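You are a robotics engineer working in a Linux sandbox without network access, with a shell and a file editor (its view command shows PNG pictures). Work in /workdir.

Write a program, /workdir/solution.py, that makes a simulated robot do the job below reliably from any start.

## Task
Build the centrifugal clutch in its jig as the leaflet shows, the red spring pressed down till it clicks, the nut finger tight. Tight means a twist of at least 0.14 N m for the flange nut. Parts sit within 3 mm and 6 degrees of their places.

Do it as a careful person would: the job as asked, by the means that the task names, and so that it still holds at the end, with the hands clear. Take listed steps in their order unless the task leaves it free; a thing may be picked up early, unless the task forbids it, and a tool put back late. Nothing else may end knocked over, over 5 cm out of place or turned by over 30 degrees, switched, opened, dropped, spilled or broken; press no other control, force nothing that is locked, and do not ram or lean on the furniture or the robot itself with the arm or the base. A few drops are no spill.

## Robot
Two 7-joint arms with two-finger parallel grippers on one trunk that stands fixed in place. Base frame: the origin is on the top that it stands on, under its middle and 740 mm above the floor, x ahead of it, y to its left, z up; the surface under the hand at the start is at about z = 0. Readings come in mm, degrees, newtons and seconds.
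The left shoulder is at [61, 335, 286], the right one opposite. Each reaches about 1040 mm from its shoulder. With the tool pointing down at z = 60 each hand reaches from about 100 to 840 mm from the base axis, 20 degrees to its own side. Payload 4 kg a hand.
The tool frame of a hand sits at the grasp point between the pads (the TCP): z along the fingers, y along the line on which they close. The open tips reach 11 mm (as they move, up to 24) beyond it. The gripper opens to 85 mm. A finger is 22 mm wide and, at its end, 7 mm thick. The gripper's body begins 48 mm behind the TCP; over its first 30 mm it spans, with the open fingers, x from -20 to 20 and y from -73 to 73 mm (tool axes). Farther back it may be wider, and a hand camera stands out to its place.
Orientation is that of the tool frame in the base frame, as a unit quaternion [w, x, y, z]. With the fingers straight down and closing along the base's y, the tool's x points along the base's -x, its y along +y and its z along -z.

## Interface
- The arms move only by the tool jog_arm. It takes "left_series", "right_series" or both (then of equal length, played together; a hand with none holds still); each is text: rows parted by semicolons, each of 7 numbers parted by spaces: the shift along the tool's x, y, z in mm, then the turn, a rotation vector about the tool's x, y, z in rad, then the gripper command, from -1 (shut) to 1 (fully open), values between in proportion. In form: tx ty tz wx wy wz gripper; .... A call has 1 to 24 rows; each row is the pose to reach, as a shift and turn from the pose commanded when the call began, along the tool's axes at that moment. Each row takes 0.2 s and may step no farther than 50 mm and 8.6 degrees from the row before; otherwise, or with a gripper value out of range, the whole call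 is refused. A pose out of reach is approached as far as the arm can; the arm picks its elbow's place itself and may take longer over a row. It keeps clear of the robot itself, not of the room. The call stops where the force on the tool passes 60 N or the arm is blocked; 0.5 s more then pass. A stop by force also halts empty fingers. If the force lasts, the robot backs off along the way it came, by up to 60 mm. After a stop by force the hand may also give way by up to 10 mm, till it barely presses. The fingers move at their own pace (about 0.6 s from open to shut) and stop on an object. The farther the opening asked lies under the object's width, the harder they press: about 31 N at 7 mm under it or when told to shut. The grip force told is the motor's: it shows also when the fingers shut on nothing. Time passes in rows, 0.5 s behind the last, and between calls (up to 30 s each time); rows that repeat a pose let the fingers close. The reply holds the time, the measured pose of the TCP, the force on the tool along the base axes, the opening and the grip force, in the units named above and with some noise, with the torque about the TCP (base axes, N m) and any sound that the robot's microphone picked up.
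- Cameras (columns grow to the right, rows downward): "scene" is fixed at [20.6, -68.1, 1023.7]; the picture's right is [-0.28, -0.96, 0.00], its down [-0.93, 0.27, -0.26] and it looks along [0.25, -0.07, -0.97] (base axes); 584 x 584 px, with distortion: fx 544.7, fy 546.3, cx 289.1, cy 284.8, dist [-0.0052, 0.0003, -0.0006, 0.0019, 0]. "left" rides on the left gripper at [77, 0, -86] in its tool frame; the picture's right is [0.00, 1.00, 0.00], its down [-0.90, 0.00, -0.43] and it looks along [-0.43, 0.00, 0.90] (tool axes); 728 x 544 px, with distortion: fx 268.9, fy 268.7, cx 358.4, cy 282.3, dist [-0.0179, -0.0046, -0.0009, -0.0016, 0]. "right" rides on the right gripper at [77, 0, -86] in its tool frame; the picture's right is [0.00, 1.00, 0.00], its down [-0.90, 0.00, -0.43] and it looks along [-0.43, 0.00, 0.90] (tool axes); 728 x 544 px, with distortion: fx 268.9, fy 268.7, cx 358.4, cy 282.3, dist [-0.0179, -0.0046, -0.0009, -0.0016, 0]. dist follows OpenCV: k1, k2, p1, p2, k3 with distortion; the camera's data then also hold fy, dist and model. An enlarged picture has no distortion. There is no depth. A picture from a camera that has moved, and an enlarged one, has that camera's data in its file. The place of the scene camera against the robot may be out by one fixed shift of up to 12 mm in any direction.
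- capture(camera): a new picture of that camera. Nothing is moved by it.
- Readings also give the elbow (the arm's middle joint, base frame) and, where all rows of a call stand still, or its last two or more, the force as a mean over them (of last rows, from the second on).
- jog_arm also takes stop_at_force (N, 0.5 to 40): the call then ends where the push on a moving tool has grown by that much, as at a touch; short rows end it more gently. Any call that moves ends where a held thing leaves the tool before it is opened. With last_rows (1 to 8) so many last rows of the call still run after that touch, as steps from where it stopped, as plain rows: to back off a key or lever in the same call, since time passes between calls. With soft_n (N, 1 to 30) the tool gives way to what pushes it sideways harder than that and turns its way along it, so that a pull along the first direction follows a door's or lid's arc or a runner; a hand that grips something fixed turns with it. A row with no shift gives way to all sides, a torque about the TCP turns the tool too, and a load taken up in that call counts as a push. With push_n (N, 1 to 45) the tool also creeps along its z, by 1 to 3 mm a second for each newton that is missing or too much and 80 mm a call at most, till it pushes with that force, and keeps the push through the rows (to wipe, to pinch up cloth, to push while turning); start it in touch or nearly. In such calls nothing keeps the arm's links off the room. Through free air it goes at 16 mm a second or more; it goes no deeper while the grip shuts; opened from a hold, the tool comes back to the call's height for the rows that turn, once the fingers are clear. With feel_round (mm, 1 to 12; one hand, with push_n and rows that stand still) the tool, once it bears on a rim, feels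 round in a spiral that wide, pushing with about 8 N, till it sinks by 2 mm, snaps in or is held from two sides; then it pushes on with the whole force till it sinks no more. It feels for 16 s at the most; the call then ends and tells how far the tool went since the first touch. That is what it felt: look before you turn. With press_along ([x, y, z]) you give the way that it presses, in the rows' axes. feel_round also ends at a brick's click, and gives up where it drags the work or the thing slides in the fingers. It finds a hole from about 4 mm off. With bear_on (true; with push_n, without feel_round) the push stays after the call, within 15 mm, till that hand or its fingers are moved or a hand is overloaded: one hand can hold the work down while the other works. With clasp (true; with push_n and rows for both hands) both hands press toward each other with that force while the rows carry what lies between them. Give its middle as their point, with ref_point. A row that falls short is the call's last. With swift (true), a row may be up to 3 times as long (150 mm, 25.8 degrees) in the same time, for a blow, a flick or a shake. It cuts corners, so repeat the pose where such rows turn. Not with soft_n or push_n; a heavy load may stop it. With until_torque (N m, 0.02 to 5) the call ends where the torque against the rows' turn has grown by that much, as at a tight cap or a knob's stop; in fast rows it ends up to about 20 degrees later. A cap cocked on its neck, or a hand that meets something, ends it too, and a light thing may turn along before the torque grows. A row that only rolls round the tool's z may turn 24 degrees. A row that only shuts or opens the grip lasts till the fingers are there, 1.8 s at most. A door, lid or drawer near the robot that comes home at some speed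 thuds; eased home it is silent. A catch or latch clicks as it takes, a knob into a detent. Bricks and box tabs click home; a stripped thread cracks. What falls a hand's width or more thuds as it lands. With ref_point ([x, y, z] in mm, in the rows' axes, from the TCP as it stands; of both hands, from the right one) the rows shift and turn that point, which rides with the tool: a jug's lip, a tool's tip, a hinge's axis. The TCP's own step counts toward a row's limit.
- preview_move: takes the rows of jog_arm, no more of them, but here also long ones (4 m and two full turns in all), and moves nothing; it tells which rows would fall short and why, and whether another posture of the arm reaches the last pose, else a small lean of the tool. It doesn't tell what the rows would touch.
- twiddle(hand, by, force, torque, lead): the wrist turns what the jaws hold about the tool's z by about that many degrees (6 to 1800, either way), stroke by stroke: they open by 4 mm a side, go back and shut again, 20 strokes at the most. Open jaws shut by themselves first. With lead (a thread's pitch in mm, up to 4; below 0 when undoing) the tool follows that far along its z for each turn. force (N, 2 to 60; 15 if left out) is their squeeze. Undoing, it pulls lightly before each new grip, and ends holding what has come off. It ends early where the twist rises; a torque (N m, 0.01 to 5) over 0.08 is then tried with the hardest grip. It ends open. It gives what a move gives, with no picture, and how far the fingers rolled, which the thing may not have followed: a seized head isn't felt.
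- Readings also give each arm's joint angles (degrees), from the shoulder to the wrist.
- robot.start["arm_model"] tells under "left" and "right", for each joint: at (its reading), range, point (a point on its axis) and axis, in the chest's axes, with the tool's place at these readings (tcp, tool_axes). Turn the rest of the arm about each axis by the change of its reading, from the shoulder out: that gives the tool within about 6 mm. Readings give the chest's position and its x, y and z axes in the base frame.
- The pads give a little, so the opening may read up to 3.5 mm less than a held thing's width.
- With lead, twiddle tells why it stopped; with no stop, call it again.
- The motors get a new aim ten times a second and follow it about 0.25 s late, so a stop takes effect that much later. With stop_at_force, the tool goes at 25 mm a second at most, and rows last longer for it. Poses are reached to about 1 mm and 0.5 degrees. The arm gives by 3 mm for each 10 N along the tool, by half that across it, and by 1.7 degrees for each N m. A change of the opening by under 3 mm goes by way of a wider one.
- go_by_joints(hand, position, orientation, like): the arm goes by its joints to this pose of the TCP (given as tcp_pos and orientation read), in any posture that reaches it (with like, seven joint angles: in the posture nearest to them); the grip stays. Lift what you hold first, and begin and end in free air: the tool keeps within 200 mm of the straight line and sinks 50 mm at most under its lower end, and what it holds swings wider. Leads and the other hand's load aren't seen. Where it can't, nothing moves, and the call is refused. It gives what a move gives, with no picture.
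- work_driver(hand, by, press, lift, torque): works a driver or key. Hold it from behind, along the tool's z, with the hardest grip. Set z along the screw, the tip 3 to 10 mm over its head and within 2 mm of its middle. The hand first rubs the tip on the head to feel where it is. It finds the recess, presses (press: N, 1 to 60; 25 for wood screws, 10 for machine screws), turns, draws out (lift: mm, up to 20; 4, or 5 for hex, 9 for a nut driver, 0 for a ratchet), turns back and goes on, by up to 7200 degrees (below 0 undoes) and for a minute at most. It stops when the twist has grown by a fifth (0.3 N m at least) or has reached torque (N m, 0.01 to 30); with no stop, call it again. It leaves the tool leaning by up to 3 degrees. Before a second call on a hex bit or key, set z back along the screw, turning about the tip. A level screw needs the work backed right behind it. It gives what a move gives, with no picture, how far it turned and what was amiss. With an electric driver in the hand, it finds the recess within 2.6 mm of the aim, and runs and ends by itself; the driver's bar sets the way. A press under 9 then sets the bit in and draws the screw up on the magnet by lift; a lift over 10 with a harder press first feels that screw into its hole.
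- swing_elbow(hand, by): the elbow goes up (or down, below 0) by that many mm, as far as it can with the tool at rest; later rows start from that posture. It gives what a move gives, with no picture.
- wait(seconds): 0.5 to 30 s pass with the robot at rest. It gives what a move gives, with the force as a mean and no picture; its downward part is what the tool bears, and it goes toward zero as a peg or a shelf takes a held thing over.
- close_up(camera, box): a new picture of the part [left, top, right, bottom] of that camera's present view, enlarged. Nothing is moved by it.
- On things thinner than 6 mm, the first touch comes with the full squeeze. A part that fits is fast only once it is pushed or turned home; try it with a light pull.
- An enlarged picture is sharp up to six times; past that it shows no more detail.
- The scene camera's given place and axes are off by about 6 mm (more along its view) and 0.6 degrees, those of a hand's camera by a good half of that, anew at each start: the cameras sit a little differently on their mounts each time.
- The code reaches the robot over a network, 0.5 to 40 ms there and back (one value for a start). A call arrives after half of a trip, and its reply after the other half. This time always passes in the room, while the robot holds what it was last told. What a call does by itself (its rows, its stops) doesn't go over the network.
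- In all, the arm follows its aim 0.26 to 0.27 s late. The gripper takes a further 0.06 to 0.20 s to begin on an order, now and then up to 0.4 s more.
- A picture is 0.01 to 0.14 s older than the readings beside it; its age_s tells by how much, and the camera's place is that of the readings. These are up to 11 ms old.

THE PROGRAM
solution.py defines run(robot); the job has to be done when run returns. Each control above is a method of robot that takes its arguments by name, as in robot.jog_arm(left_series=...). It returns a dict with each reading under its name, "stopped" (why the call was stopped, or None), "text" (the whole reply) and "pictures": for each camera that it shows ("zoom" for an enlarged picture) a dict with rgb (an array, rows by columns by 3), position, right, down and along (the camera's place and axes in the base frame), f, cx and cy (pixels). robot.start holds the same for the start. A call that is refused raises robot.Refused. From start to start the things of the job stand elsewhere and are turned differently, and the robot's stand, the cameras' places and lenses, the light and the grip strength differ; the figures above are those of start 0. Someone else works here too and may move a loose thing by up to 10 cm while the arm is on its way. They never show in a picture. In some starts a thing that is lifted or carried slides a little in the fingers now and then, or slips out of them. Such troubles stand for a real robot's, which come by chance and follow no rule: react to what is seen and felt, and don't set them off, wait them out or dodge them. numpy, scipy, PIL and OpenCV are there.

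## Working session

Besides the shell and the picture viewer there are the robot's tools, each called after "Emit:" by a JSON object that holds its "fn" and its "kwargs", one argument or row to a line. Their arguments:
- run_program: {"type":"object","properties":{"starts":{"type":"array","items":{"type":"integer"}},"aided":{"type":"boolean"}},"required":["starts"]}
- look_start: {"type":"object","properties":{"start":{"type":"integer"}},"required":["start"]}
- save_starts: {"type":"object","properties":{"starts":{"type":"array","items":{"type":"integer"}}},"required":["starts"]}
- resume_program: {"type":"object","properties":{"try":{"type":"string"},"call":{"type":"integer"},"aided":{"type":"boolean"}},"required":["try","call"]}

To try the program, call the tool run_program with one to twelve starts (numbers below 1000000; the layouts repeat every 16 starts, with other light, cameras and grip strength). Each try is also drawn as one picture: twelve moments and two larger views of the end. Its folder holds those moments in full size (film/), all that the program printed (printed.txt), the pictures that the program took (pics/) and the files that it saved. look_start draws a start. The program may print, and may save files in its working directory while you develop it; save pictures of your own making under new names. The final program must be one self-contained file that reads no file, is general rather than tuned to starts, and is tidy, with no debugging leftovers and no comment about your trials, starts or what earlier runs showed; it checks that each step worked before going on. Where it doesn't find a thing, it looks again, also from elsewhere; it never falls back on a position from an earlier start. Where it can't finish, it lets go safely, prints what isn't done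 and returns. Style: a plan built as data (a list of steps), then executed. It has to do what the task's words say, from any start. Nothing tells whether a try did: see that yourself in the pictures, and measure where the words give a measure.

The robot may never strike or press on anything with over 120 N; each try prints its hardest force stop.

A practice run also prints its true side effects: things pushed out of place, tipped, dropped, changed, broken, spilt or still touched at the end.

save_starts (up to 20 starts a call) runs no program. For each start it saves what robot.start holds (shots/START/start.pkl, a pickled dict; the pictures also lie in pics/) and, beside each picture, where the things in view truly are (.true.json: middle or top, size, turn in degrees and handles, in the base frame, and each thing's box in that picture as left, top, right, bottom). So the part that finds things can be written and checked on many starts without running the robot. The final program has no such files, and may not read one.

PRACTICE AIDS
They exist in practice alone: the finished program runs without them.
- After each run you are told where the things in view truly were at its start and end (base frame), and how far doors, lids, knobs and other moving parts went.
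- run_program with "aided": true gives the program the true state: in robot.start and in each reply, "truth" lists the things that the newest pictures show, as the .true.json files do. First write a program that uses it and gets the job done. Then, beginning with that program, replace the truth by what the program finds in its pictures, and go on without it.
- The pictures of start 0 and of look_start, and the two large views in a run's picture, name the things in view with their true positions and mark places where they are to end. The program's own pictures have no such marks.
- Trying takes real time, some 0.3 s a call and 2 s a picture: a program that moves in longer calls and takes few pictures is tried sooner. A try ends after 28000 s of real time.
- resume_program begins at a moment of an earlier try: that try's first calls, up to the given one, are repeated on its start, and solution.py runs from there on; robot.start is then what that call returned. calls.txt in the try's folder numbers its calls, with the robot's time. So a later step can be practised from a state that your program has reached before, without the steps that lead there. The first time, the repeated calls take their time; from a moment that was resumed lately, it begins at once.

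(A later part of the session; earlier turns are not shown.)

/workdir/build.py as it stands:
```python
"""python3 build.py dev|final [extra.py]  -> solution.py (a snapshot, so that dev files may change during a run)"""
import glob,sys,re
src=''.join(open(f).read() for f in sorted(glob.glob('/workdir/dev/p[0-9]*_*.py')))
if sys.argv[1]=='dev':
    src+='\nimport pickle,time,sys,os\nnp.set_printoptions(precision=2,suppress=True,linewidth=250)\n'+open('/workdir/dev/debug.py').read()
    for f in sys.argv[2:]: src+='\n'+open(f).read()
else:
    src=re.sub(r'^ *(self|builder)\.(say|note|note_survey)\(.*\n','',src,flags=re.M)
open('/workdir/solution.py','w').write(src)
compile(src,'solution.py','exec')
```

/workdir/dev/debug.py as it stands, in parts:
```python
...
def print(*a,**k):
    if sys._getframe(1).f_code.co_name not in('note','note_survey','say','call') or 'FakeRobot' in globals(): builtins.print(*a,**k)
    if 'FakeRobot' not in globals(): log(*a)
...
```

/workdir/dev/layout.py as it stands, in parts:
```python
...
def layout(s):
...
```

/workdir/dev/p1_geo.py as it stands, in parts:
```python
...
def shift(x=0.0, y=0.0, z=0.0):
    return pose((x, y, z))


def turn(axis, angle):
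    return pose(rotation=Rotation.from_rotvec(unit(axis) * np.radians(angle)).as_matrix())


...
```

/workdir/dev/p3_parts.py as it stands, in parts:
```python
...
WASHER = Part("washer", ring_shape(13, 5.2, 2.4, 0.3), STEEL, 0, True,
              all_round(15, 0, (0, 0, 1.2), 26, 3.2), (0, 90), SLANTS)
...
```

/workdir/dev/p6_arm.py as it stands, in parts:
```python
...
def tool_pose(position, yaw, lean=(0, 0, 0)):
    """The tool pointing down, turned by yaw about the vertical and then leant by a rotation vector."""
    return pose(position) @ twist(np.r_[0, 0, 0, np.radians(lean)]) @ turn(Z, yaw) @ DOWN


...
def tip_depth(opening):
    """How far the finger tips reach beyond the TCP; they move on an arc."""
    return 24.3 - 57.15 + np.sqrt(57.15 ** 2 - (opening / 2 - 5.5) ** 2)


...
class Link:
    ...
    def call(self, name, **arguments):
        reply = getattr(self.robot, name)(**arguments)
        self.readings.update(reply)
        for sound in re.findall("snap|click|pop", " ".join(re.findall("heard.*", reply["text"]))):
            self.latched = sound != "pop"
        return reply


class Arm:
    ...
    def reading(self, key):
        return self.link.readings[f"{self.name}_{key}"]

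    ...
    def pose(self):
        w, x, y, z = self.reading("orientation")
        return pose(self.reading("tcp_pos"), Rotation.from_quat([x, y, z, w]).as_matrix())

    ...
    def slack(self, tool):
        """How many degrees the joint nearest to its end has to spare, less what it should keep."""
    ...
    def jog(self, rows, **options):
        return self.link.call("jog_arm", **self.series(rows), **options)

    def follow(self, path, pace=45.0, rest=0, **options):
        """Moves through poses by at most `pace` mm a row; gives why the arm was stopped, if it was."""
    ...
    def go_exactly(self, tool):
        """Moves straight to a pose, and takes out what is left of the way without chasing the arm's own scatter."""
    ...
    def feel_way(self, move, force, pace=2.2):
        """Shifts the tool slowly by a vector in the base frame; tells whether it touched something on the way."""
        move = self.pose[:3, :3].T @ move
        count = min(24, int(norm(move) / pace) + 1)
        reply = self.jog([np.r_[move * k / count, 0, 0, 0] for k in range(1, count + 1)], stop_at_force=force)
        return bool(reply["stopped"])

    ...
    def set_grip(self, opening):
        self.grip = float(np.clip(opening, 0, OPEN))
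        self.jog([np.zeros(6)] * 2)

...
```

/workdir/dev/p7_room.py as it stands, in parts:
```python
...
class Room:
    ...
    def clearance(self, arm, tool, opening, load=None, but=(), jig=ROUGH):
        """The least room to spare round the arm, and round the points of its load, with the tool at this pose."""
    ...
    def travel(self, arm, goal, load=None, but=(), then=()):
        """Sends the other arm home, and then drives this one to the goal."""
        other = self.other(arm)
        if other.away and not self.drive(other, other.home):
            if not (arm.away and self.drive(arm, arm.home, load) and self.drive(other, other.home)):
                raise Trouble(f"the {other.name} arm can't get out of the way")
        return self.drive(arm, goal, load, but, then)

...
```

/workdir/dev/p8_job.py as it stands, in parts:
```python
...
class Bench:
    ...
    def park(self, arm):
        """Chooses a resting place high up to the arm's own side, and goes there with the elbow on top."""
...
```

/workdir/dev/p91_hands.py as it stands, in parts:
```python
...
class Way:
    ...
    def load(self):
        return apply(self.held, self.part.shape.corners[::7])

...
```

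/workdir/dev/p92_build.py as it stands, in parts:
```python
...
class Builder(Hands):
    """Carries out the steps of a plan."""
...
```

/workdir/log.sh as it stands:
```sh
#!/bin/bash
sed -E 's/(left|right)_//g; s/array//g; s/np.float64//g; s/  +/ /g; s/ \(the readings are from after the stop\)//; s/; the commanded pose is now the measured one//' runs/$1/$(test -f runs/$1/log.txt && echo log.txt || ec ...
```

Emit:
{"fn": "run_program", "kwargs": {
  "starts": [15,25,30]
}}

```text
start 15: the program ran to its end; ended at 939 s after 362 calls; force stops 0; side effects: none; picture: runs/016_start15/film.png
truly, at the start (base frame, mm): clutch shoe middle [449.0, 126.0, 22.0], turned 76.0 degrees; clutch shoe middle [241.0, -139.0, 22.0], turned 127.0 degrees; clutch shoe middle [357.0, 151.0, 22.0], turned 104.0 degrees; three-cornered shoe cover middle [277.0, 70.0, 24.0], turned -90.0 degrees; drum spacer middle [198.0, 42.0, 18.0], turned -157.0 degrees; bronze bush middle [281.0, -255.0, 23.0], turned -147.0 degrees; sprocket drum middle [443.0, -327.0, 36.0], turned 28.0 degrees; drum washer middle [260.0, -380.0, 24.0], turned -90.0 degrees; red garter spring middle [375.0, 70.0, 26.0], turned -90.0 degrees; flange nut middle [454.0, -208.0, 20.0], turned -112.0 degrees; clutch leaflet middle [610.0, -150.0, 133.0], turned -90.0 degrees; clutch back plate middle [320.0, -150.0, 63.0], turned -90.0 degrees; clutch board middle [330.0, -150.0, 14.0], turned -90.0 degrees
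truly, at the end (base frame, mm): clutch shoe middle [449.0, 126.0, 22.0], turned 76.0 degrees; clutch shoe middle [241.0, -139.0, 22.0], turned 127.0 degrees; clutch shoe middle [357.0, 151.0, 22.0], turned 104.0 degrees; three-cornered shoe cover middle [333.0, -331.0, 15.0], turned 61.0 degrees; drum spacer middle [198.0, 42.0, 18.0], turned -157.0 degrees; bronze bush middle [281.0, -255.0, 23.0], turned -147.0 degrees; sprocket drum middle [443.0, -327.0, 36.0], turned 28.0 degrees; drum washer middle [262.0, -23.0, 15.0], turned -86.0 degrees; red garter spring middle [375.0, 70.0, 26.0], turned -90.0 degrees; flange nut middle [454.0, -208.0, 20.0], turned -112.0 degrees; clutch back plate middle [320.0, -150.0, 63.0], turned -90.0 degrees
jig [ 320.07 -149.66   14.01]
washer squeeze 10 [25.7, 25.7, 25.7, 25.7] 34.6
squeeze 4 the washer doesn't come up
washer squeeze 10 [25.9, 25.9, 25.9, 25.9] 36.1
squeeze 10 the right arm was stopped on its way: stopped in row 8 (right hand): the held thing left the tool; the commanded pose is now the measured one
squeeze 4 the washer is not in the fingers
squeeze 10 the washer is not in the fingers
squeeze 4 the washer doesn't come up
squeeze 10 the washer is not in the fingers
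cover squeeze 10 [53.8, 53.8, 53.8, 53.8] 40.2
cover squeeze 4 [54.0, 54.0, 54.0, 54.0] 11.9
cover squeeze 10 [54.1, 54.1, 54.1, 54.1] 39.6
squeeze 10 the right arm was stopped on its way: stopped in row 12 (right hand): the held thing left the tool; the commanded pose is now the measured one
squeeze 4 the cover doesn't come up
stopped stopped in row 6 (right hand): the held thing left the tool; the commanded pose is now the measured one
cover squeeze 10 [54.0, 42.8] 0.0
squeeze 10 the cover is not in the fingers

start 25: the program ran to its end; ended at 1095 s after 402 calls; force stops 0; side effects: none; picture: runs/016_start25/film.png
truly, at the start (base frame, mm): clutch shoe middle [113.0, -19.0, 14.0], turned 129.0 degrees; clutch shoe middle [107.0, -161.0, 16.0], turned 57.0 degrees; clutch shoe middle [347.0, -95.0, 22.0], turned -55.0 degrees; three-cornered shoe cover middle [227.0, 120.0, 24.0], turned -90.0 degrees; drum spacer middle [417.0, -52.0, 18.0], turned 14.0 degrees; bronze bush middle [288.0, -313.0, 23.0], turned 93.0 degrees; sprocket drum middle [401.0, 37.0, 36.0], turned 8.0 degrees; drum washer middle [210.0, -330.0, 24.0], turned -90.0 degrees; red garter spring middle [325.0, 120.0, 26.0], turned -90.0 degrees; flange nut middle [245.0, -391.0, 20.0], turned -135.0 degrees; clutch leaflet middle [565.0, -125.0, 133.0], turned -90.0 degrees; clutch back plate middle [270.0, -100.0, 63.0], turned -90.0 degrees; clutch board middle [280.0, -100.0, 14.0], turned -90.0 degrees
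truly, at the end (base frame, mm): clutch shoe middle [114.0, -18.0, 8.0], turned 135.0 degrees; clutch shoe middle [107.0, -161.0, 16.0], turned 57.0 degrees; clutch shoe middle [347.0, -95.0, 22.0], turned -55.0 degrees; three-cornered shoe cover middle [360.0, -199.0, 15.0], turned 151.0 degrees; drum spacer middle [417.0, -52.0, 18.0], turned 14.0 degrees; bronze bush middle [288.0, -313.0, 23.0], turned 93.0 degrees; sprocket drum middle [401.0, 37.0, 36.0], turned 8.0 degrees; drum washer middle [287.0, 14.0, 15.0], turned -28.0 degrees; red garter spring middle [325.0, 120.0, 26.0], turned -90.0 degrees; flange nut middle [245.0, -391.0, 20.0], turned -135.0 degrees
jig [270.18 -99.6   13.98]
washer squeeze 10 [25.9, 25.9, 25.9, 25.9] 33.1
squeeze 4 the washer is not in the fingers
stopped stopped in row 6 (left hand): the held thing left the tool; the commanded pose is now the measured one
washer squeeze 10 [25.6, 25.6, 16.1] 0.0
squeeze 10 the washer is not in the fingers
washer squeeze 4 [25.8, 25.8, 25.8, 25.8] 13.8
squeeze 10 the washer is not in the fingers
stopped stopped in row 7 (right hand): the held thing left the tool; the commanded pose is now the measured one
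washer squeeze 4 [25.8, 21.1] 0.2
squeeze 4 the washer is not in the fingers
stopped stopped in row 6 (right hand): the held thing left the tool; the commanded pose is now the measured one
washer squeeze 10 [25.9, 25.9, 25.9, 14.3] 0.1
squeeze 10 the washer is not in the fingers
cover squeeze 10 [53.8, 53.8, 53.8, 53.8] 29.9
cover squeeze 4 [54.0, 54.0, 54.0, 54.0] 10.5
cover squeeze 10 [54.1, 54.1, 54.1, 54.1] 35.6
squeeze 10 the right arm was stopped on its way: stopped in row 12 (right hand): the held thing left the tool; the commanded pose is now the measured one
cover squeeze 4 [54.2, 54.2, 54.2, 54.2] 10.5
cover squeeze 10 [54.0, 54.0, 54.0, 54.0] 36.0

start 30: the program ran to its end; ended at 1119 s after 406 calls; force stops 0; side effects: none; picture: runs/016_start30/film.png
truly, at the start (base frame, mm): clutch shoe middle [197.0, -124.0, 22.0], turned -176.0 degrees; clutch shoe middle [421.0, 103.0, 22.0], turned -71.0 degrees; clutch shoe middle [116.0, 20.0, 15.0], turned -8.0 degrees; three-cornered shoe cover middle [227.0, 120.0, 24.0], turned -90.0 degrees; drum spacer middle [375.0, -375.0, 18.0], turned 180.0 degrees; bronze bush middle [389.0, -307.0, 23.0], turned -85.0 degrees; sprocket drum middle [286.0, -243.0, 36.0], turned -115.0 degrees; drum washer middle [210.0, -330.0, 24.0], turned -90.0 degrees; red garter spring middle [325.0, 120.0, 26.0], turned -90.0 degrees; flange nut middle [411.0, -212.0, 20.0], turned 177.0 degrees; clutch leaflet middle [564.0, -13.0, 133.0], turned -90.0 degrees; clutch back plate middle [270.0, -100.0, 63.0], turned -90.0 degrees; clutch board middle [280.0, -100.0, 14.0], turned -90.0 degrees
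truly, at the end (base frame, mm): clutch shoe middle [197.0, -124.0, 22.0], turned -176.0 degrees; clutch shoe middle [421.0, 103.0, 22.0], turned -71.0 degrees; clutch shoe middle [116.0, 20.0, 15.0], turned -8.0 degrees; three-cornered shoe cover middle [231.0, 26.0, 15.0], turned 90.0 degrees; drum spacer middle [375.0, -375.0, 18.0], turned 180.0 degrees; bronze bush middle [389.0, -307.0, 23.0], turned -85.0 degrees; sprocket drum middle [286.0, -243.0, 36.0], turned -115.0 degrees; drum washer middle [278.0, 39.0, 15.0], turned 92.0 degrees; red garter spring middle [325.0, 120.0, 26.0], turned -90.0 degrees; flange nut middle [411.0, -212.0, 20.0], turned 177.0 degrees
jig [270.05 -99.8   13.96]
washer squeeze 10 [25.9, 25.9, 25.9, 25.9] 35.8
washer squeeze 4 [24.9, 24.9, 24.9, 24.9] 10.8
stopped stopped in row 6 (left hand): the held thing left the tool; the commanded pose is now the measured one
washer squeeze 10 [25.8, 25.8, 25.8, 15.5] 0.1
squeeze 10 the washer is not in the fingers
squeeze 4 the washer doesn't come up
stopped stopped in row 6 (left hand): the held thing left the tool; the commanded pose is now the measured one
washer squeeze 10 [25.9, 25.9, 25.9, 15.7] 0.1
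squeeze 10 the washer is not in the fingers
squeeze 4 neither hand can get at the washer
washer squeeze 10 [24.9, 24.9, 24.9, 24.9] 39.0
cover squeeze 10 [54.1, 54.1, 54.1, 54.1] 33.1
squeeze 4 the cover is not in the fingers
squeeze 10 the cover doesn't come up
cover squeeze 4 [53.9, 53.9, 53.9, 53.9] 11.8
stopped stopped in row 6 (left hand): the held thing left the tool; the commanded pose is now the measured one
cover squeeze 10 [54.1, 48.4] 0.4
squeeze 10 the cover is not in the fingers
```

```bash
cd /workdir; for s in 15 25 30; do echo "#### $s"; ./log.sh 016_start$s 150 | grep -v -E 'survey|inspect|held |before' | cut -c1-130; done
```

```text
#### 15
jig [ 320.07 -149.66 14.01]
 descent False 0.08 False [-0.3, -0.1, -0.4] [-0.31 0.01 -0.08] c70
 closed 25.7 26 34.9 [-0.6, 0.4, 0.0] c71
washer squeeze 10 [25.7, 25.7, 25.7, 25.7] 34.6
 in hand [0.75 0.79] across 0.3 tipped 1.7 spin 5.0 slid False [ 0.29 -0.15 0.02] [-0.13 -0.11 0.63] 25.7 c82
 descent True -0.89 True [0.0, -0.2, 0.5] [ 0.54 -0.17 0.89] c98
 closed 24.0 26 5.6 [-0.4, -0.3, 4.6] c99
squeeze 4 the washer doesn't come up
 descent True -0.87 True [0.2, 0.3, -0.4] [-0.39 -0.12 0.87] c118
 closed 25.9 26 36.0 [0.3, -0.2, 2.9] c119
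washer squeeze 10 [25.9, 25.9, 25.9, 25.9] 36.1
 descent True -0.43 True [0.1, -1.0, 0.4] [-0.06 0.02 0.43] c148
 closed 22.9 26 6.7 [-2.3, -3.0, 8.7] c149
squeeze 4 the washer is not in the fingers
 descent True -0.83 True [0.4, 0.4, 0.6] [-0.04 0.14 0.83] c168
 closed 25.5 26 40.1 [-0.9, -1.4, 6.1] c169
squeeze 10 the washer is not in the fingers
 descent True -0.73 True [0.5, 0.4, 1.0] [0.77 0.22 0.73] c192
 closed 26.0 26 15.2 [1.3, -0.6, 5.8] c193
squeeze 4 the washer doesn't come up
 descent True -0.66 True [-0.2, -0.1, 0.9] [-0.48 -0.42 0.66] c213
 closed 16.5 26 0.6 [0.0, 0.5, 9.8] c214
squeeze 10 the washer is not in the fingers
 descent False -0.14 False [-0.4, 0.7, 0.2] [0.6 0.75 0.14] c233
 closed 53.8 55 40.3 [0.1, -0.7, 0.8] c234
cover squeeze 10 [53.8, 53.8, 53.8, 53.8] 40.2
 in hand [0.72 0.72] across 0.4 tipped 0.2 spin 0.6 slid False [ 0.35 -0.27 0.03] [ 0.31 -0.27 0.11] 53.8 c245
 descent True -3.03 True [0.1, 0.1, 1.4] [0.16 0.41 3.03] c264
 closed 54.0 55 12.0 [-2.0, -0.7, 3.0] c266
cover squeeze 4 [54.0, 54.0, 54.0, 54.0] 11.9
 in hand [0.69 0.69] across 0.1 tipped 0.5 spin -0.2 slid False [ 0.03 -0.12 0.04] [-0.42 0.02 0.68] 54.0 c277
 descent True -2.19 True [-0.1, 0.1, 1.6] [-0.06 0.26 2.19] c298
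 closed 54.1 55 40.1 [-0.1, -0.3, 3.1] c300
cover squeeze 10 [54.1, 54.1, 54.1, 54.1] 39.6
 descent True -2.69 True [0.1, -0.6, 0.9] [-0.51 0.39 2.69] c331
 closed 54.2 55 11.4 [-0.7, 0.6, 4.5] c333
squeeze 4 the cover doesn't come up
 descent True -2.67 True [-0.7, -0.8, 1.0] [0.16 0.28 2.67] c353
 closed 54.0 55 33.9 [-0.5, -0.6, 6.4] c355
cover squeeze 10 [54.0, 42.8] 0.0
squeeze 10 the cover is not in the fingers
#### 25
jig [270.18 -99.6 13.98]
 descent False 0.04 False [-0.6, 0.2, -1.2] [-0.67 -0.31 -0.04] c74
 closed 25.9 26 33.5 [0.3, -0.4, -0.5] c75
washer squeeze 10 [25.9, 25.9, 25.9, 25.9] 33.1
 in hand [0.75 0.78] across 0.2 tipped 1.5 spin -0.8 slid False [-0.24 -0.07 0.01] [-0.93 -0.06 1.02] 25.9 c86
 descent True -0.81 True [0.7, -0.4, 0.9] [0.12 0.38 0.81] c106
 closed 24.5 26 6.0 [0.6, 0.2, 6.5] c107
squeeze 4 the washer is not in the fingers
 descent True -0.69 True [-0.5, 0.8, 0.2] [0.05 0.57 0.69] c132
 closed 25.6 26 30.8 [0.9, 1.0, 2.5] c133
washer squeeze 10 [25.6, 25.6, 16.1] 0.0
squeeze 10 the washer is not in the fingers
 descent True -0.85 True [-0.2, -0.1, 1.2] [-0.55 -0.15 0.85] c161
 closed 25.8 26 14.2 [-0.1, -0.4, 3.3] c162
washer squeeze 4 [25.8, 25.8, 25.8, 25.8] 13.8
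 in hand [0.82 0.84] across 0.2 tipped 0.1 spin -0.4 slid False [ 0.14 -0.09 0.04] [-0.38 -0.05 0.82] 25.8 c174
 descent True -0.71 True [0.6, -0.3, 1.9] [ 0.56 -0.21 0.71] c195
 closed 15.7 26 0.0 [0.1, 0.1, 1.0] c196
squeeze 10 the washer is not in the fingers
 descent True -0.69 True [-1.0, 0.0, -0.1] [ 0.65 -0.42 0.69] c216
 closed 25.8 26 14.3 [0.3, -0.1, 1.6] c217
washer squeeze 4 [25.8, 21.1] 0.2
squeeze 4 the washer is not in the fingers
 descent True -0.48 True [-0.5, -0.2, 0.6] [ 0.01 -0.89 0.48] c237
 closed 25.9 26 36.7 [0.4, -1.9, 5.2] c238
washer squeeze 10 [25.9, 25.9, 25.9, 14.3] 0.1
squeeze 10 the washer is not in the fingers
 descent False -0.04 False [0.1, 0.4, 0.5] [-0.08 0.03 0.04] c261
 closed 53.8 55 29.9 [-0.5, 1.0, 0.1] c262
cover squeeze 10 [53.8, 53.8, 53.8, 53.8] 29.9
 in hand [0.76 0.77] across 0.1 tipped 0.3 spin -0.2 slid False [-0.1 -0.08 0.08] [-0.4 -0.03 0.53] 53.8 c275
 descent True -2.84 True [-0.5, 0.4, 1.6] [-0.09 -0.05 2.84] c290
 closed 54.0 55 11.0 [-0.7, -0.6, 3.8] c292
cover squeeze 4 [54.0, 54.0, 54.0, 54.0] 10.5
 in hand [0.65 0.66] across 0.4 tipped 0.1 spin 0.3 slid False [ 0.26 -0.14 0.07] [-0.11 -0.18 0.65] 54.0 c303
 descent True -3.2 True [0.9, 0.6, -0.1] [0.23 0.55 3.2 ] c320
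 closed 54.1 55 36.2 [1.1, -1.4, 5.0] c322
cover squeeze 10 [54.1, 54.1, 54.1, 54.1] 35.6
 descent True -2.71 True [-0.4, 0.7, 1.2] [-0.64 0.07 2.71] c348
 closed 54.2 55 11.0 [0.7, 0.5, 2.5] c350
cover squeeze 4 [54.2, 54.2, 54.2, 54.2] 10.5
 in hand [0.67 0.67] across 0.2 tipped 0.1 spin 0.2 slid False [ 0.03 -0.17 0.03] [-0.12 -0.18 0.26] 54.2 c362
 descent True -2.56 True [1.1, 0.0, 1.2] [-0.7 -0.52 2.56] c382
 closed 54.0 55 36.2 [-0.8, 0.2, 3.4] c384
cover squeeze 10 [54.0, 54.0, 54.0, 54.0] 36.0
 in hand [0.69 0.69] across 0.3 tipped 0.1 spin -0.6 slid False [-0.03 -0.34 -0. ] [ 0.01 -0.34 -0.06] 54.0 c396
#### 30
jig [270.05 -99.8 13.96]
 descent False -0.62 False [0.1, -1.2, 0.3] [-0.66 0.29 0.62] c73
 closed 25.9 26 36.3 [-1.1, -0.3, 1.1] c74
washer squeeze 10 [25.9, 25.9, 25.9, 25.9] 35.8
 in hand [0.79 0.8 ] across 0.1 tipped 0.5 spin 0.2 slid False [ 0.13 -0.05 0.03] [-0.51 -0.02 0.97] 25.9 c85
 descent True -0.86 True [-0.8, -0.2, -0.1] [-0.06 0.24 0.86] c107
 closed 24.9 26 11.2 [-0.5, -0.5, 2.4] c108
washer squeeze 4 [24.9, 24.9, 24.9, 24.9] 10.8
 in hand [0.79 0.8 ] across 0.1 tipped 0.3 spin 0.1 slid False [ 0.04 -0.05 0.04] [-0.72 -0.02 1.16] 24.9 c119
 descent True -0.32 True [0.4, 0.1, 1.0] [-0.06 0.41 0.32] c134
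 closed 25.8 26 34.1 [-1.2, 0.5, 4.1] c135
washer squeeze 10 [25.8, 25.8, 25.8, 15.5] 0.1
squeeze 10 the washer is not in the fingers
 descent True -0.7 True [0.1, 1.5, 0.9] [0.8 0.05 0.7 ] c160
 closed 25.5 26 15.7 [-1.6, -0.3, 1.9] c161
squeeze 4 the washer doesn't come up
 descent True -0.49 True [-0.2, 0.4, 0.6] [-0.04 -0.43 0.49] c181
 closed 25.9 26 35.0 [0.1, 1.2, 3.8] c182
washer squeeze 10 [25.9, 25.9, 25.9, 15.7] 0.1
squeeze 10 the washer is not in the fingers
 18 c209 t1163 onjig washer 0.44282462403979084 at [226.3 -59.7 30. ] tilt 80.0
squeeze 4 neither hand can get at the washer
 descent False 0.64 False [-2.3, -0.1, 0.8] [ 0.95 0.54 -0.64] c264
 closed 24.9 26 39.2 [-0.4, 0.1, 0.2] c265
washer squeeze 10 [24.9, 24.9, 24.9, 24.9] 39.0
 in hand [0.71 0.72] across 0.5 tipped 0.9 spin 0.1 slid False [-0.52 0.15 -0.03] [-0.54 0.15 -0.02] 24.9 c278
 descent False -0.05 False [0.4, 0.6, 0.3] [ 0.14 -0.18 0.05] c296
 closed 54.1 55 32.6 [0.1, 0.3, 1.6] c297
cover squeeze 10 [54.1, 54.1, 54.1, 54.1] 33.1
 in hand [0.63 0.67] across 0.2 tipped 1.0 spin 0.2 slid False [ 0.09 -0.06 0.05] [-0.13 -0.03 0.49] 54.1 c309
 descent True -3.04 True [-0.1, 0.9, 1.1] [ 0.71 -1.19 3.04] c326
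 closed 51.6 55 2.0 [0.3, 0.2, 5.2] c328
squeeze 4 the cover is not in the fingers
 descent True -2.28 True [0.4, 0.0, 0.1] [-0.46 -0.37 2.28] c344
 closed 54.1 55 39.0 [-0.5, -0.3, 2.4] c346
squeeze 10 the cover doesn't come up
 descent True -2.73 True [-0.5, 0.8, 0.6] [0.53 0.18 2.73] c367
 closed 53.9 55 11.3 [-1.4, 0.9, 2.8] c369
cover squeeze 4 [53.9, 53.9, 53.9, 53.9] 11.8
 in hand [0.71 0.71] across 0.5 tipped 0.1 spin 0.1 slid False [ 0.5 -0.06 0.07] [ 0.15 -0.11 0.66] 53.9 c382
 descent True -2.48 True [0.2, 0.3, 0.7] [ 0.61 -0.03 2.48] c397
 closed 54.1 55 39.3 [-0.8, -0.1, 3.1] c399
cover squeeze 10 [54.1, 48.4] 0.4
squeeze 10 the cover is not in the fingers
```

```bash
cd /workdir; ls runs/016_start25/*held* runs/016_start25/*before* | grep jpg; grep '!!' runs/016_start15/log.txt | cut -c1-120; python3 - <<'E'
import cv2,glob,numpy as np,pickle
fs=sorted(glob.glob('/workdir/runs/016_start25/*held_washer.pkl'))+sorted(glob.glob('/workdir/runs/016_start25/*before_washer.pkl'))[:1]+sorted(glob.glob('/workdir/runs/016_start25/*inspect_washer.pkl'))[:1]
ims=[]
for f in fs:
    D=pickle.load(open(f,'rb'));ims.append(cv2.resize(D['views'][-1]['rgb'],(728,544)))
print(fs)
cv2.imwrite('/tmp/a.png',np.vstack([np.hstack(ims[:2]),np.hstack(ims[2:4])])[...,::-1])
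E
```

```text
runs/016_start25/n003_before_washer.jpg
runs/016_start25/n004_held_washer.jpg
runs/016_start25/n006_before_washer.jpg
runs/016_start25/n009_before_washer.jpg
runs/016_start25/n012_before_washer.jpg
runs/016_start25/n013_held_washer.jpg
runs/016_start25/n015_before_washer.jpg
runs/016_start25/n018_before_washer.jpg
runs/016_start25/n021_before_washer.jpg
runs/016_start25/n024_before_cover.jpg
runs/016_start25/n025_held_cover.jpg
runs/016_start25/n027_before_cover.jpg
runs/016_start25/n028_held_cover.jpg
runs/016_start25/n030_before_cover.jpg
runs/016_start25/n033_before_cover.jpg
runs/016_start25/n034_held_cover.jpg
runs/016_start25/n036_before_cover.jpg
runs/016_start25/n037_held_cover.jpg
   !! jog_arm stopped in row 5 (right hand): the held thing left the tool; the commanded pose is now the measured one c1
   !! jog_arm stopped in row 8 (right hand): the held thing left the tool; the commanded pose is now the measured one c1
   !! jog_arm stopped in row 12 (right hand): the held thing left the tool; the commanded pose is now the measured one c
   !! jog_arm stopped in row 6 (right hand): the held thing left the tool; the commanded pose is now the measured one c3
['/workdir/runs/016_start25/n004_held_washer.pkl', '/workdir/runs/016_start25/n013_held_washer.pkl', '/workdir/runs/016_start25/n003_before_washer.pkl', '/workdir/runs/016_start25/n002_inspect_washer.pkl']
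```

View /tmp/a.png

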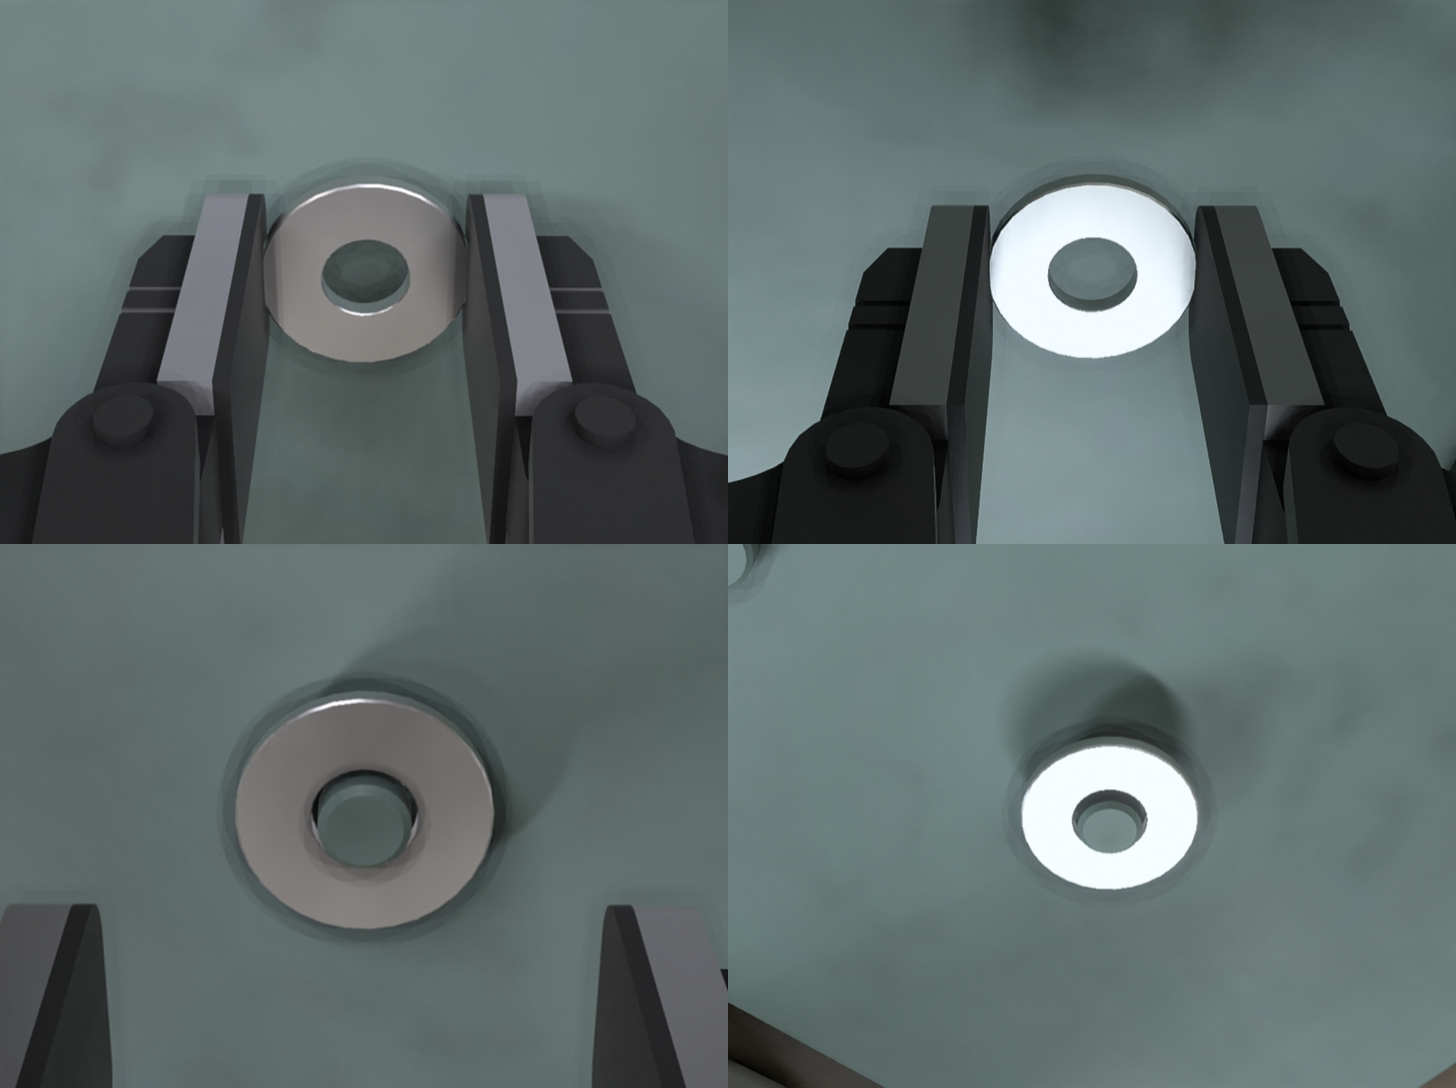

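```bash
cd /workdir; python3 - <<'E'
import json
d=json.load(open('/workdir/shots/9/pics/000_scene.true.json'))
for t in d['things'][:14]: print(t)
E
cat dev/layout.py; head -c 1500 runs/016_start25/calls.txt
```

```text
{'name': 'clutch shoe', 'centre': [113.0, -19.0, 14.0], 'size': [39.0, 45.0, 16.0], 'yaw': 129.0, 'tilt': 25, 'foot_top_z': [-5.0, 33.0], 'box': [250, 350, 282, 368]}
{'name': 'clutch shoe', 'centre': [107.0, -161.0, 16.0], 'size': [39.0, 45.0, 16.0], 'yaw': 57.0, 'tilt': 16, 'foot_top_z': [0.0, 32.0], 'box': [335, 355, 352, 388]}
{'name': 'clutch shoe', 'centre': [347.0, -95.0, 22.0], 'size': [39.0, 45.0, 16.0], 'yaw': -55.0, 'tilt': 0, 'foot_top_z': [14.0, 30.0], 'box': [306, 231, 335, 249]}
{'name': 'three-cornered shoe cover', 'centre': [227.0, 120.0, 24.0], 'size': [62.0, 54.0, 2.0], 'yaw': -90.0, 'tilt': 0, 'foot_top_z': [23.0, 26.0], 'box': [179, 273, 213, 305]}
{'name': 'drum spacer', 'centre': [417.0, -52.0, 18.0], 'size': [24.0, 23.0, 8.0], 'yaw': 14.0, 'tilt': 0, 'foot_top_z': [14.0, 22.0], 'box': [296, 197, 308, 210]}
{'name': 'bronze bush', 'centre': [288.0, -313.0, 23.0], 'size': [17.0, 17.0, 18.0], 'yaw': 93.0, 'tilt': 0, 'foot_top_z': [14.0, 32.0], 'box': [429, 276, 441, 288]}
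{'name': 'sprocket drum', 'centre': [401.0, 37.0, 36.0], 'size': [82.0, 82.0, 44.0], 'yaw': 8.0, 'tilt': 0, 'foot_top_z': [14.0, 58.0], 'box': [233, 182, 276, 227]}
{'name': 'drum washer', 'centre': [210.0, -330.0, 24.0], 'size': [26.0, 26.0, 2.0], 'yaw': -90.0, 'tilt': 0, 'foot_top_z': [23.0, 26.0], 'box': [435, 318, 450, 332]}
{'name': 'red garter spring', 'centre': [325.0, 120.0, 26.0], 'size': [47.0, 47.0, 5.0], 'yaw': -90.0, 'tilt': 0, 'foot_top_z': [23.0, 28.0], 'box': [194, 226, 218, 249]}
{'name': 'flange nut', 'centre': [245.0, -391.0, 20.0], 'size': [22.0, 22.0, 12.0], 'yaw': -135.0, 'tilt': 0, 'foot_top_z': [14.0, 26.0], 'box': [469, 305, 482, 316]}
{'name': 'clutch leaflet', 'centre': [565.0, -125.0, 133.0], 'size': [420.0, 193.0, 265.0], 'yaw': -90.0, 'tilt': 0, 'foot_top_z': [0.0, 265.0], 'box': [235, 16, 481, 197]}
{'name': 'clutch back plate', 'centre': [270.0, -100.0, 63.0], 'size': [71.0, 71.0, 97.0], 'yaw': -90.0, 'tilt': 0, 'foot_top_z': [14.0, 111.0], 'box': [301, 254, 340, 294]}
{'name': 'clutch board', 'centre': [280.0, -100.0, 14.0], 'size': [640.0, 300.0, 28.0], 'yaw': -90.0, 'tilt': 0, 'foot_top_z': [0.0, 28.0], 'box': [137, 183, 493, 373]}
exec(open('/workdir/dev/fake.py').read())
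NAMES={'shoe':SHOE,'spring':SPRING,'cover':COVER,'spacer':SPACER,'bush':BUSH,'drum':DRUM,'washer':WASHER,'nut':NUT}
def layout(s):
    b=Builder(FakeRobot(s));r=b.room;T=true_things(s);D=survey(s) if glob.glob(f'/workdir/runs/*_start{s}/S.pkl') else None
    g=lambda n:[t for t in T if t['name'].split()[-1]==n]
    t=g('board')[0];r.board=pose((*t['centre'][:2],0))@turn(Z,t['yaw'])
    t=g('plate')[0];r.jig=pose((*t['centre'][:2],14))@turn(Z,t['yaw'])
    if D: r.jig=D['jig']
    t=g('leaflet')[0];r.leaflet=pose((*t['centre'][:2],0))@turn(Z,t['yaw'])@shift(y=-96.5)
    for arm in b.arms:
        for bearing in arm.sense*np.array([25,10,0,-10,-20]):
            arm.home=tool_pose((*arm.shoulder[:2]+polar(300,bearing),345),bearing+90*arm.sense)
            if r.clearance(arm,arm.home,OPEN)>5: break
    seen=[]
    for n,p in NAMES.items():
        for t in g(n):
            if any(norm(np.array(t['centre'])-c)<5 for c in seen): continue
            seen.append(np.array(t['centre']))
            w=pose(t['centre'])@turn(Z,t['yaw'])@shift(*-p.shape.middle);th=Thing(p,w);th.true=t;r.things.append(th)
    r.marks=np.array([t.middle[:2] for t in r.things])
    return b
1 5.3 s go_by_joints
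2 9.7 s go_by_joints
3 10.0 s preview_move
4 13.1 s jog_arm
5 13.1 s close_up
6 13.6 s preview_move
7 16.6 s jog_arm
8 16.6 s close_up
9 18.3 s preview_move
10 21.6 s jog_arm
11 21.6 s close_up
12 22.5 s preview_move
13 26.2 s jog_arm
14 26.3 s close_up
15 27.2 s preview_move
16 31.3 s jog_arm
17 31.4 s close_up
18 33.4 s preview_move
19 38.4 s jog_arm
20 40.7 s jog_arm
21 40.8 s preview_move
22 45.5 s jog_arm
23 47.1 s swing_elbow
24 47.1 s close_up
25 48.9 s preview_move
26 52.2 s jog_arm
27 52.2 s close_up
28 53.1 s preview_move
29 56.6 s jog_arm
30 56.6 s close_up
31 57.5 s preview_move
32 62.0 s jog_arm
33 63.5 s swing_elbow
34 63.5 s close_up
35 66.1 s preview_move
36 71.0 s jog_arm
37 73.4 s jog_arm
38 73.5 s preview_move
39 75.2 s jog_arm
40 75.2 s close_up
41 75.7 s preview_move
42 78.2 s jog_arm
43 78.2 s close_up
44 79.0 s preview_move
45 83.7 s jog_arm
46 83.8 s close_up
47 84.3 s preview_move
48 86.8 s jog_arm
49 86.8 s close_up
50 87.1 s preview_move
51 90.7 s jog_arm
52 90.8 s preview_move
53 93.5 s jog_arm
54 93.5 s close_up
55 95.5 s preview_move
56 100.5 s jog_arm
57 100.5 s close_up
58 130.5 s preview_move
59 135.6 s jog_arm
60 137.7 s jog_arm
61 137.9 s preview_move
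62 140.5 s jog_arm
63 140.5 s close_up
64 141.3 s preview_move
65 145.2 s jog_arm
66 145.2 s close_up
67 172.7 s preview_move
68 175.6 s jog_arm
69 176.0 s preview_move
70 181.7 s jog_arm
71 185.0 s jog_arm
72 185.0 s close_up
73 186.8 s jog_arm
74 189.3 s jog_arm
75 191.1 
```

```bash
cd /workdir; cat > /tmp/x.py <<'E'
def run(robot):
    b=Builder(robot);r=b.room
    T=list(robot.start['truth'])
    g=lambda T,n:[t for t in T if t['name'].split()[-1]==n]
    t=g(T,'board')[0];r.board=pose((*t['centre'][:2],0))@turn(Z,t['yaw'])
    t=g(T,'plate')[0];r.jig=pose((*t['centre'][:2],14))@turn(Z,t['yaw'])
    for a in b.arms: b.park(a)
    def truth(arm,part):
        t=g(b.link.call('capture',camera=arm.name)['truth'],part.name)
        if not t: t=g(b.link.call('capture',camera='scene')['truth'],part.name)
        return np.array(t[0]['centre'],float),t[0]['yaw']
    part=WASHER;arm=b.arms[1];w=26
    c=np.array(g(T,'washer')[0]['centre'],float)
    def tool_at(c,depth):
        return tool_pose((c[0],c[1],c[2]-depth+tip_depth(w)),0)
    arm.grip=40
    assert r.travel(arm,shift(z=30)@tool_at(c,6))
    def hold_test(tag):
        p=arm.pose;ops=[arm.opening];f=arm.reading('gripper_force');t0=b.link.readings['time_s']
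        for k in range(3):
            s=arm.follow([shift(z=12)@p,shift(x=20,z=12)@p,shift(z=12)@p,shift(x=20,z=12)@p,shift(z=5)@p],pace=20,rest=2);ops.append(arm.opening)
            if s or arm.opening<arm.grip+0.8: break
            b.link.call('wait',seconds=7)
        ok=not s and arm.opening>arm.grip+1
        print(tag,'HELD' if ok else 'lost',f'{b.link.readings["time_s"]-t0:.0f}s',ops,f)
        return ok
    arm.go_exactly(shift(z=8)@tool_at(c,6));arm.feel_way(-8*Z,4);arm.set_grip(w-10)
    hold_test('stand deep')
    spot=np.array([205.,-215.,15.2])
    arm.follow([shift(z=25)@arm.pose,shift(z=25)@tool_at(spot,6),shift(z=5)@tool_at(spot,1)]);arm.feel_way(-12*Z,3);arm.set_grip(w+8)
    for rep in range(2):
      for sq,back,push in ((4,0,0),(6,0,0),(10,0,0),(6,0.6,0),(10,0,20),(5,0,20),(3,0,0)):
        arm.grip=w+5;arm.follow([shift(z=20)@arm.pose])
        c,_=truth(arm,part)
        arm.go_exactly(shift(z=5)@tool_at(c,1));arm.feel_way(-10*Z,3,pace=1.2)
        z0=arm.pose[2,3];f0=arm.reading('contact_force')[2]
        if back: arm.jog([(0,0,-back,0,0,0)])
        arm.set_grip(w-sq)
        tag=f'sq {sq} back {back} push {push} touch z {z0-14:.1f} f {f0} closed z {arm.pose[2,3]-14:.1f} f {arm.reading("contact_force")[2]}'
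        if push:
            arm.jog([(0,0,0.3*push*k/4,0,0,0) for k in (1,2,3,4,4)]);tag+=f' pushed z {arm.pose[2,3]-14:.1f} f {arm.reading("contact_force")[2]}'
        if hold_test(tag): arm.feel_way(-12*Z,3)
        arm.set_grip(w+8)
E
python3 build.py dev /tmp/x.py
```

```text
(no output)
```

Emit:
{"fn": "run_program", "kwargs": {
  "starts": [9,25,41],
  "aided": true
}}

```text
start 9: the program crashed; ended at 8 s after 2 calls; force stops 0; side effects: none; picture: runs/017_start9/film.png
truly, at the start (base frame, mm): clutch shoe middle [113.0, -19.0, 14.0], turned 129.0 degrees; clutch shoe middle [107.0, -161.0, 16.0], turned 57.0 degrees; clutch shoe middle [347.0, -95.0, 22.0], turned -55.0 degrees; three-cornered shoe cover middle [227.0, 120.0, 24.0], turned -90.0 degrees; drum spacer middle [417.0, -52.0, 18.0], turned 14.0 degrees; bronze bush middle [288.0, -313.0, 23.0], turned 93.0 degrees; sprocket drum middle [401.0, 37.0, 36.0], turned 8.0 degrees; drum washer middle [210.0, -330.0, 24.0], turned -90.0 degrees; red garter spring middle [325.0, 120.0, 26.0], turned -90.0 degrees; flange nut middle [245.0, -391.0, 20.0], turned -135.0 degrees; clutch leaflet middle [565.0, -125.0, 133.0], turned -90.0 degrees; clutch back plate middle [270.0, -100.0, 63.0], turned -90.0 degrees; clutch board middle [280.0, -100.0, 14.0], turned -90.0 degrees
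truly, at the end (base frame, mm): clutch shoe middle [113.0, -19.0, 14.0], turned 129.0 degrees; clutch shoe middle [107.0, -161.0, 16.0], turned 57.0 degrees; clutch shoe middle [347.0, -95.0, 22.0], turned -55.0 degrees; three-cornered shoe cover middle [227.0, 120.0, 24.0], turned -90.0 degrees; drum spacer middle [417.0, -52.0, 18.0], turned 14.0 degrees; bronze bush middle [288.0, -313.0, 23.0], turned 93.0 degrees; sprocket drum middle [401.0, 37.0, 36.0], turned 8.0 degrees; drum washer middle [210.0, -330.0, 24.0], turned -90.0 degrees; red garter spring middle [325.0, 120.0, 26.0], turned -90.0 degrees; flange nut middle [245.0, -391.0, 20.0], turned -135.0 degrees
Traceback (most recent call last):
  File "solution.py", line 2121, in run
    assert r.travel(arm,shift(z=30)@tool_at(c,6))
           ~~~~~~~~^^^^^^^^^^^^^^^^^^^^^^^^^^^^^^
AssertionError

start 25: the program crashed; ended at 8 s after 2 calls; force stops 0; side effects: none; picture: runs/017_start25/film.png
truly, at the start (base frame, mm): clutch shoe middle [113.0, -19.0, 14.0], turned 129.0 degrees; clutch shoe middle [107.0, -161.0, 16.0], turned 57.0 degrees; clutch shoe middle [347.0, -95.0, 22.0], turned -55.0 degrees; three-cornered shoe cover middle [227.0, 120.0, 24.0], turned -90.0 degrees; drum spacer middle [417.0, -52.0, 18.0], turned 14.0 degrees; bronze bush middle [288.0, -313.0, 23.0], turned 93.0 degrees; sprocket drum middle [401.0, 37.0, 36.0], turned 8.0 degrees; drum washer middle [210.0, -330.0, 24.0], turned -90.0 degrees; red garter spring middle [325.0, 120.0, 26.0], turned -90.0 degrees; flange nut middle [245.0, -391.0, 20.0], turned -135.0 degrees; clutch leaflet middle [565.0, -125.0, 133.0], turned -90.0 degrees; clutch back plate middle [270.0, -100.0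, 63.0], turned -90.0 degrees; clutch board middle [280.0, -100.0, 14.0], turned -90.0 degrees
truly, at the end (base frame, mm): clutch shoe middle [113.0, -19.0, 14.0], turned 129.0 degrees; clutch shoe middle [107.0, -161.0, 16.0], turned 57.0 degrees; clutch shoe middle [347.0, -95.0, 22.0], turned -55.0 degrees; three-cornered shoe cover middle [227.0, 120.0, 24.0], turned -90.0 degrees; drum spacer middle [417.0, -52.0, 18.0], turned 14.0 degrees; bronze bush middle [288.0, -313.0, 23.0], turned 93.0 degrees; sprocket drum middle [401.0, 37.0, 36.0], turned 8.0 degrees; drum washer middle [210.0, -330.0, 24.0], turned -90.0 degrees; red garter spring middle [325.0, 120.0, 26.0], turned -90.0 degrees; flange nut middle [245.0, -391.0, 20.0], turned -135.0 degrees
Traceback (most recent call last):
  File "solution.py", line 2121, in run
    assert r.travel(arm,shift(z=30)@tool_at(c,6))
           ~~~~~~~~^^^^^^^^^^^^^^^^^^^^^^^^^^^^^^
AssertionError

start 41: the program crashed; ended at 8 s after 2 calls; force stops 0; side effects: none; picture: runs/017_start41/film.png
truly, at the start (base frame, mm): clutch shoe middle [113.0, -19.0, 14.0], turned 129.0 degrees; clutch shoe middle [107.0, -161.0, 16.0], turned 57.0 degrees; clutch shoe middle [347.0, -95.0, 22.0], turned -55.0 degrees; three-cornered shoe cover middle [227.0, 120.0, 24.0], turned -90.0 degrees; drum spacer middle [417.0, -52.0, 18.0], turned 14.0 degrees; bronze bush middle [288.0, -313.0, 23.0], turned 93.0 degrees; sprocket drum middle [401.0, 37.0, 36.0], turned 8.0 degrees; drum washer middle [210.0, -330.0, 24.0], turned -90.0 degrees; red garter spring middle [325.0, 120.0, 26.0], turned -90.0 degrees; flange nut middle [245.0, -391.0, 20.0], turned -135.0 degrees; clutch leaflet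 middle [565.0, -125.0, 133.0], turned -90.0 degrees; clutch back plate middle [270.0, -100.0, 63.0], turned -90.0 degrees; clutch board middle [280.0, -100.0, 14.0], turned -90.0 degrees
truly, at the end (base frame, mm): clutch shoe middle [113.0, -19.0, 14.0], turned 129.0 degrees; clutch shoe middle [107.0, -161.0, 16.0], turned 57.0 degrees; clutch shoe middle [347.0, -95.0, 22.0], turned -55.0 degrees; three-cornered shoe cover middle [227.0, 120.0, 24.0], turned -90.0 degrees; drum spacer middle [417.0, -52.0, 18.0], turned 14.0 degrees; bronze bush middle [288.0, -313.0, 23.0], turned 93.0 degrees; sprocket drum middle [401.0, 37.0, 36.0], turned 8.0 degrees; drum washer middle [210.0, -330.0, 24.0], turned -90.0 degrees; red garter spring middle [325.0, 120.0, 26.0], turned -90.0 degrees; flange nut middle [245.0, -391.0, 20.0], turned -135.0 degrees
Traceback (most recent call last):
  File "solution.py", line 2121, in run
    assert r.travel(arm,shift(z=30)@tool_at(c,6))
           ~~~~~~~~^^^^^^^^^^^^^^^^^^^^^^^^^^^^^^
AssertionError
```

```bash
cd /workdir; python3 - <<'E'
s=open('/tmp/x.py').read()
s=s.replace("part=WASHER;arm=b.arms[1];w=26","part=WASHER;arm=b.arms[0];w=26")
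s=s.replace("tip_depth(w)),0)","tip_depth(w)),YAW)").replace("def run(robot):","YAW=120\ndef run(robot):")
open('/tmp/x.py','w').write(s)
E
cat > /tmp/i.py <<'E'
exec(open('/workdir/dev/layout.py').read())
b=layout(9);b.room.things=[];b.room.leaflet=None
for arm in b.arms:
  for yaw in range(0,360,30):
    ts=[tool_pose(p,yaw) for p in((210,-330,72),(205,-215,50))]
    print(arm.name,yaw,[(round(arm.slack(t)),round(b.room.clearance(arm,t,40))) for t in ts])
E
python3 /tmp/i.py
```

```text
left 0 [(26, -17), (49, 13)]
left 30 [(26, -2), (49, 13)]
left 60 [(26, 23), (49, 13)]
left 90 [(26, 30), (49, 13)]
left 120 [(26, 33), (49, 13)]
left 150 [(26, 33), (49, 13)]
left 180 [(26, 33), (49, 13)]
left 210 [(26, 33), (49, 13)]
left 240 [(18, 33), (20, 13)]
left 270 [(-12, 30), (-10, 13)]
left 300 [(-8, 23), (-10, 13)]
left 330 [(22, -2), (20, 13)]
right 0 [(-25, -17), (-11, 13)]
right 30 [(-15, -2), (-17, 13)]
right 60 [(-15, 23), (-11, 13)]
right 90 [(-15, 30), (-11, 13)]
right 120 [(-15, 35), (-11, 13)]
right 150 [(-15, 35), (-11, 13)]
right 180 [(-15, 35), (-11, 13)]
right 210 [(-15, 35), (-11, 13)]
right 240 [(-15, 35), (-11, 13)]
right 270 [(-15, 30), (-11, 13)]
right 300 [(-15, 23), (-11, 13)]
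right 330 [(-15, -2), (-11, 13)]
```

```bash
cd /workdir; python3 build.py dev /tmp/x.py
```

```text
(no output)
```

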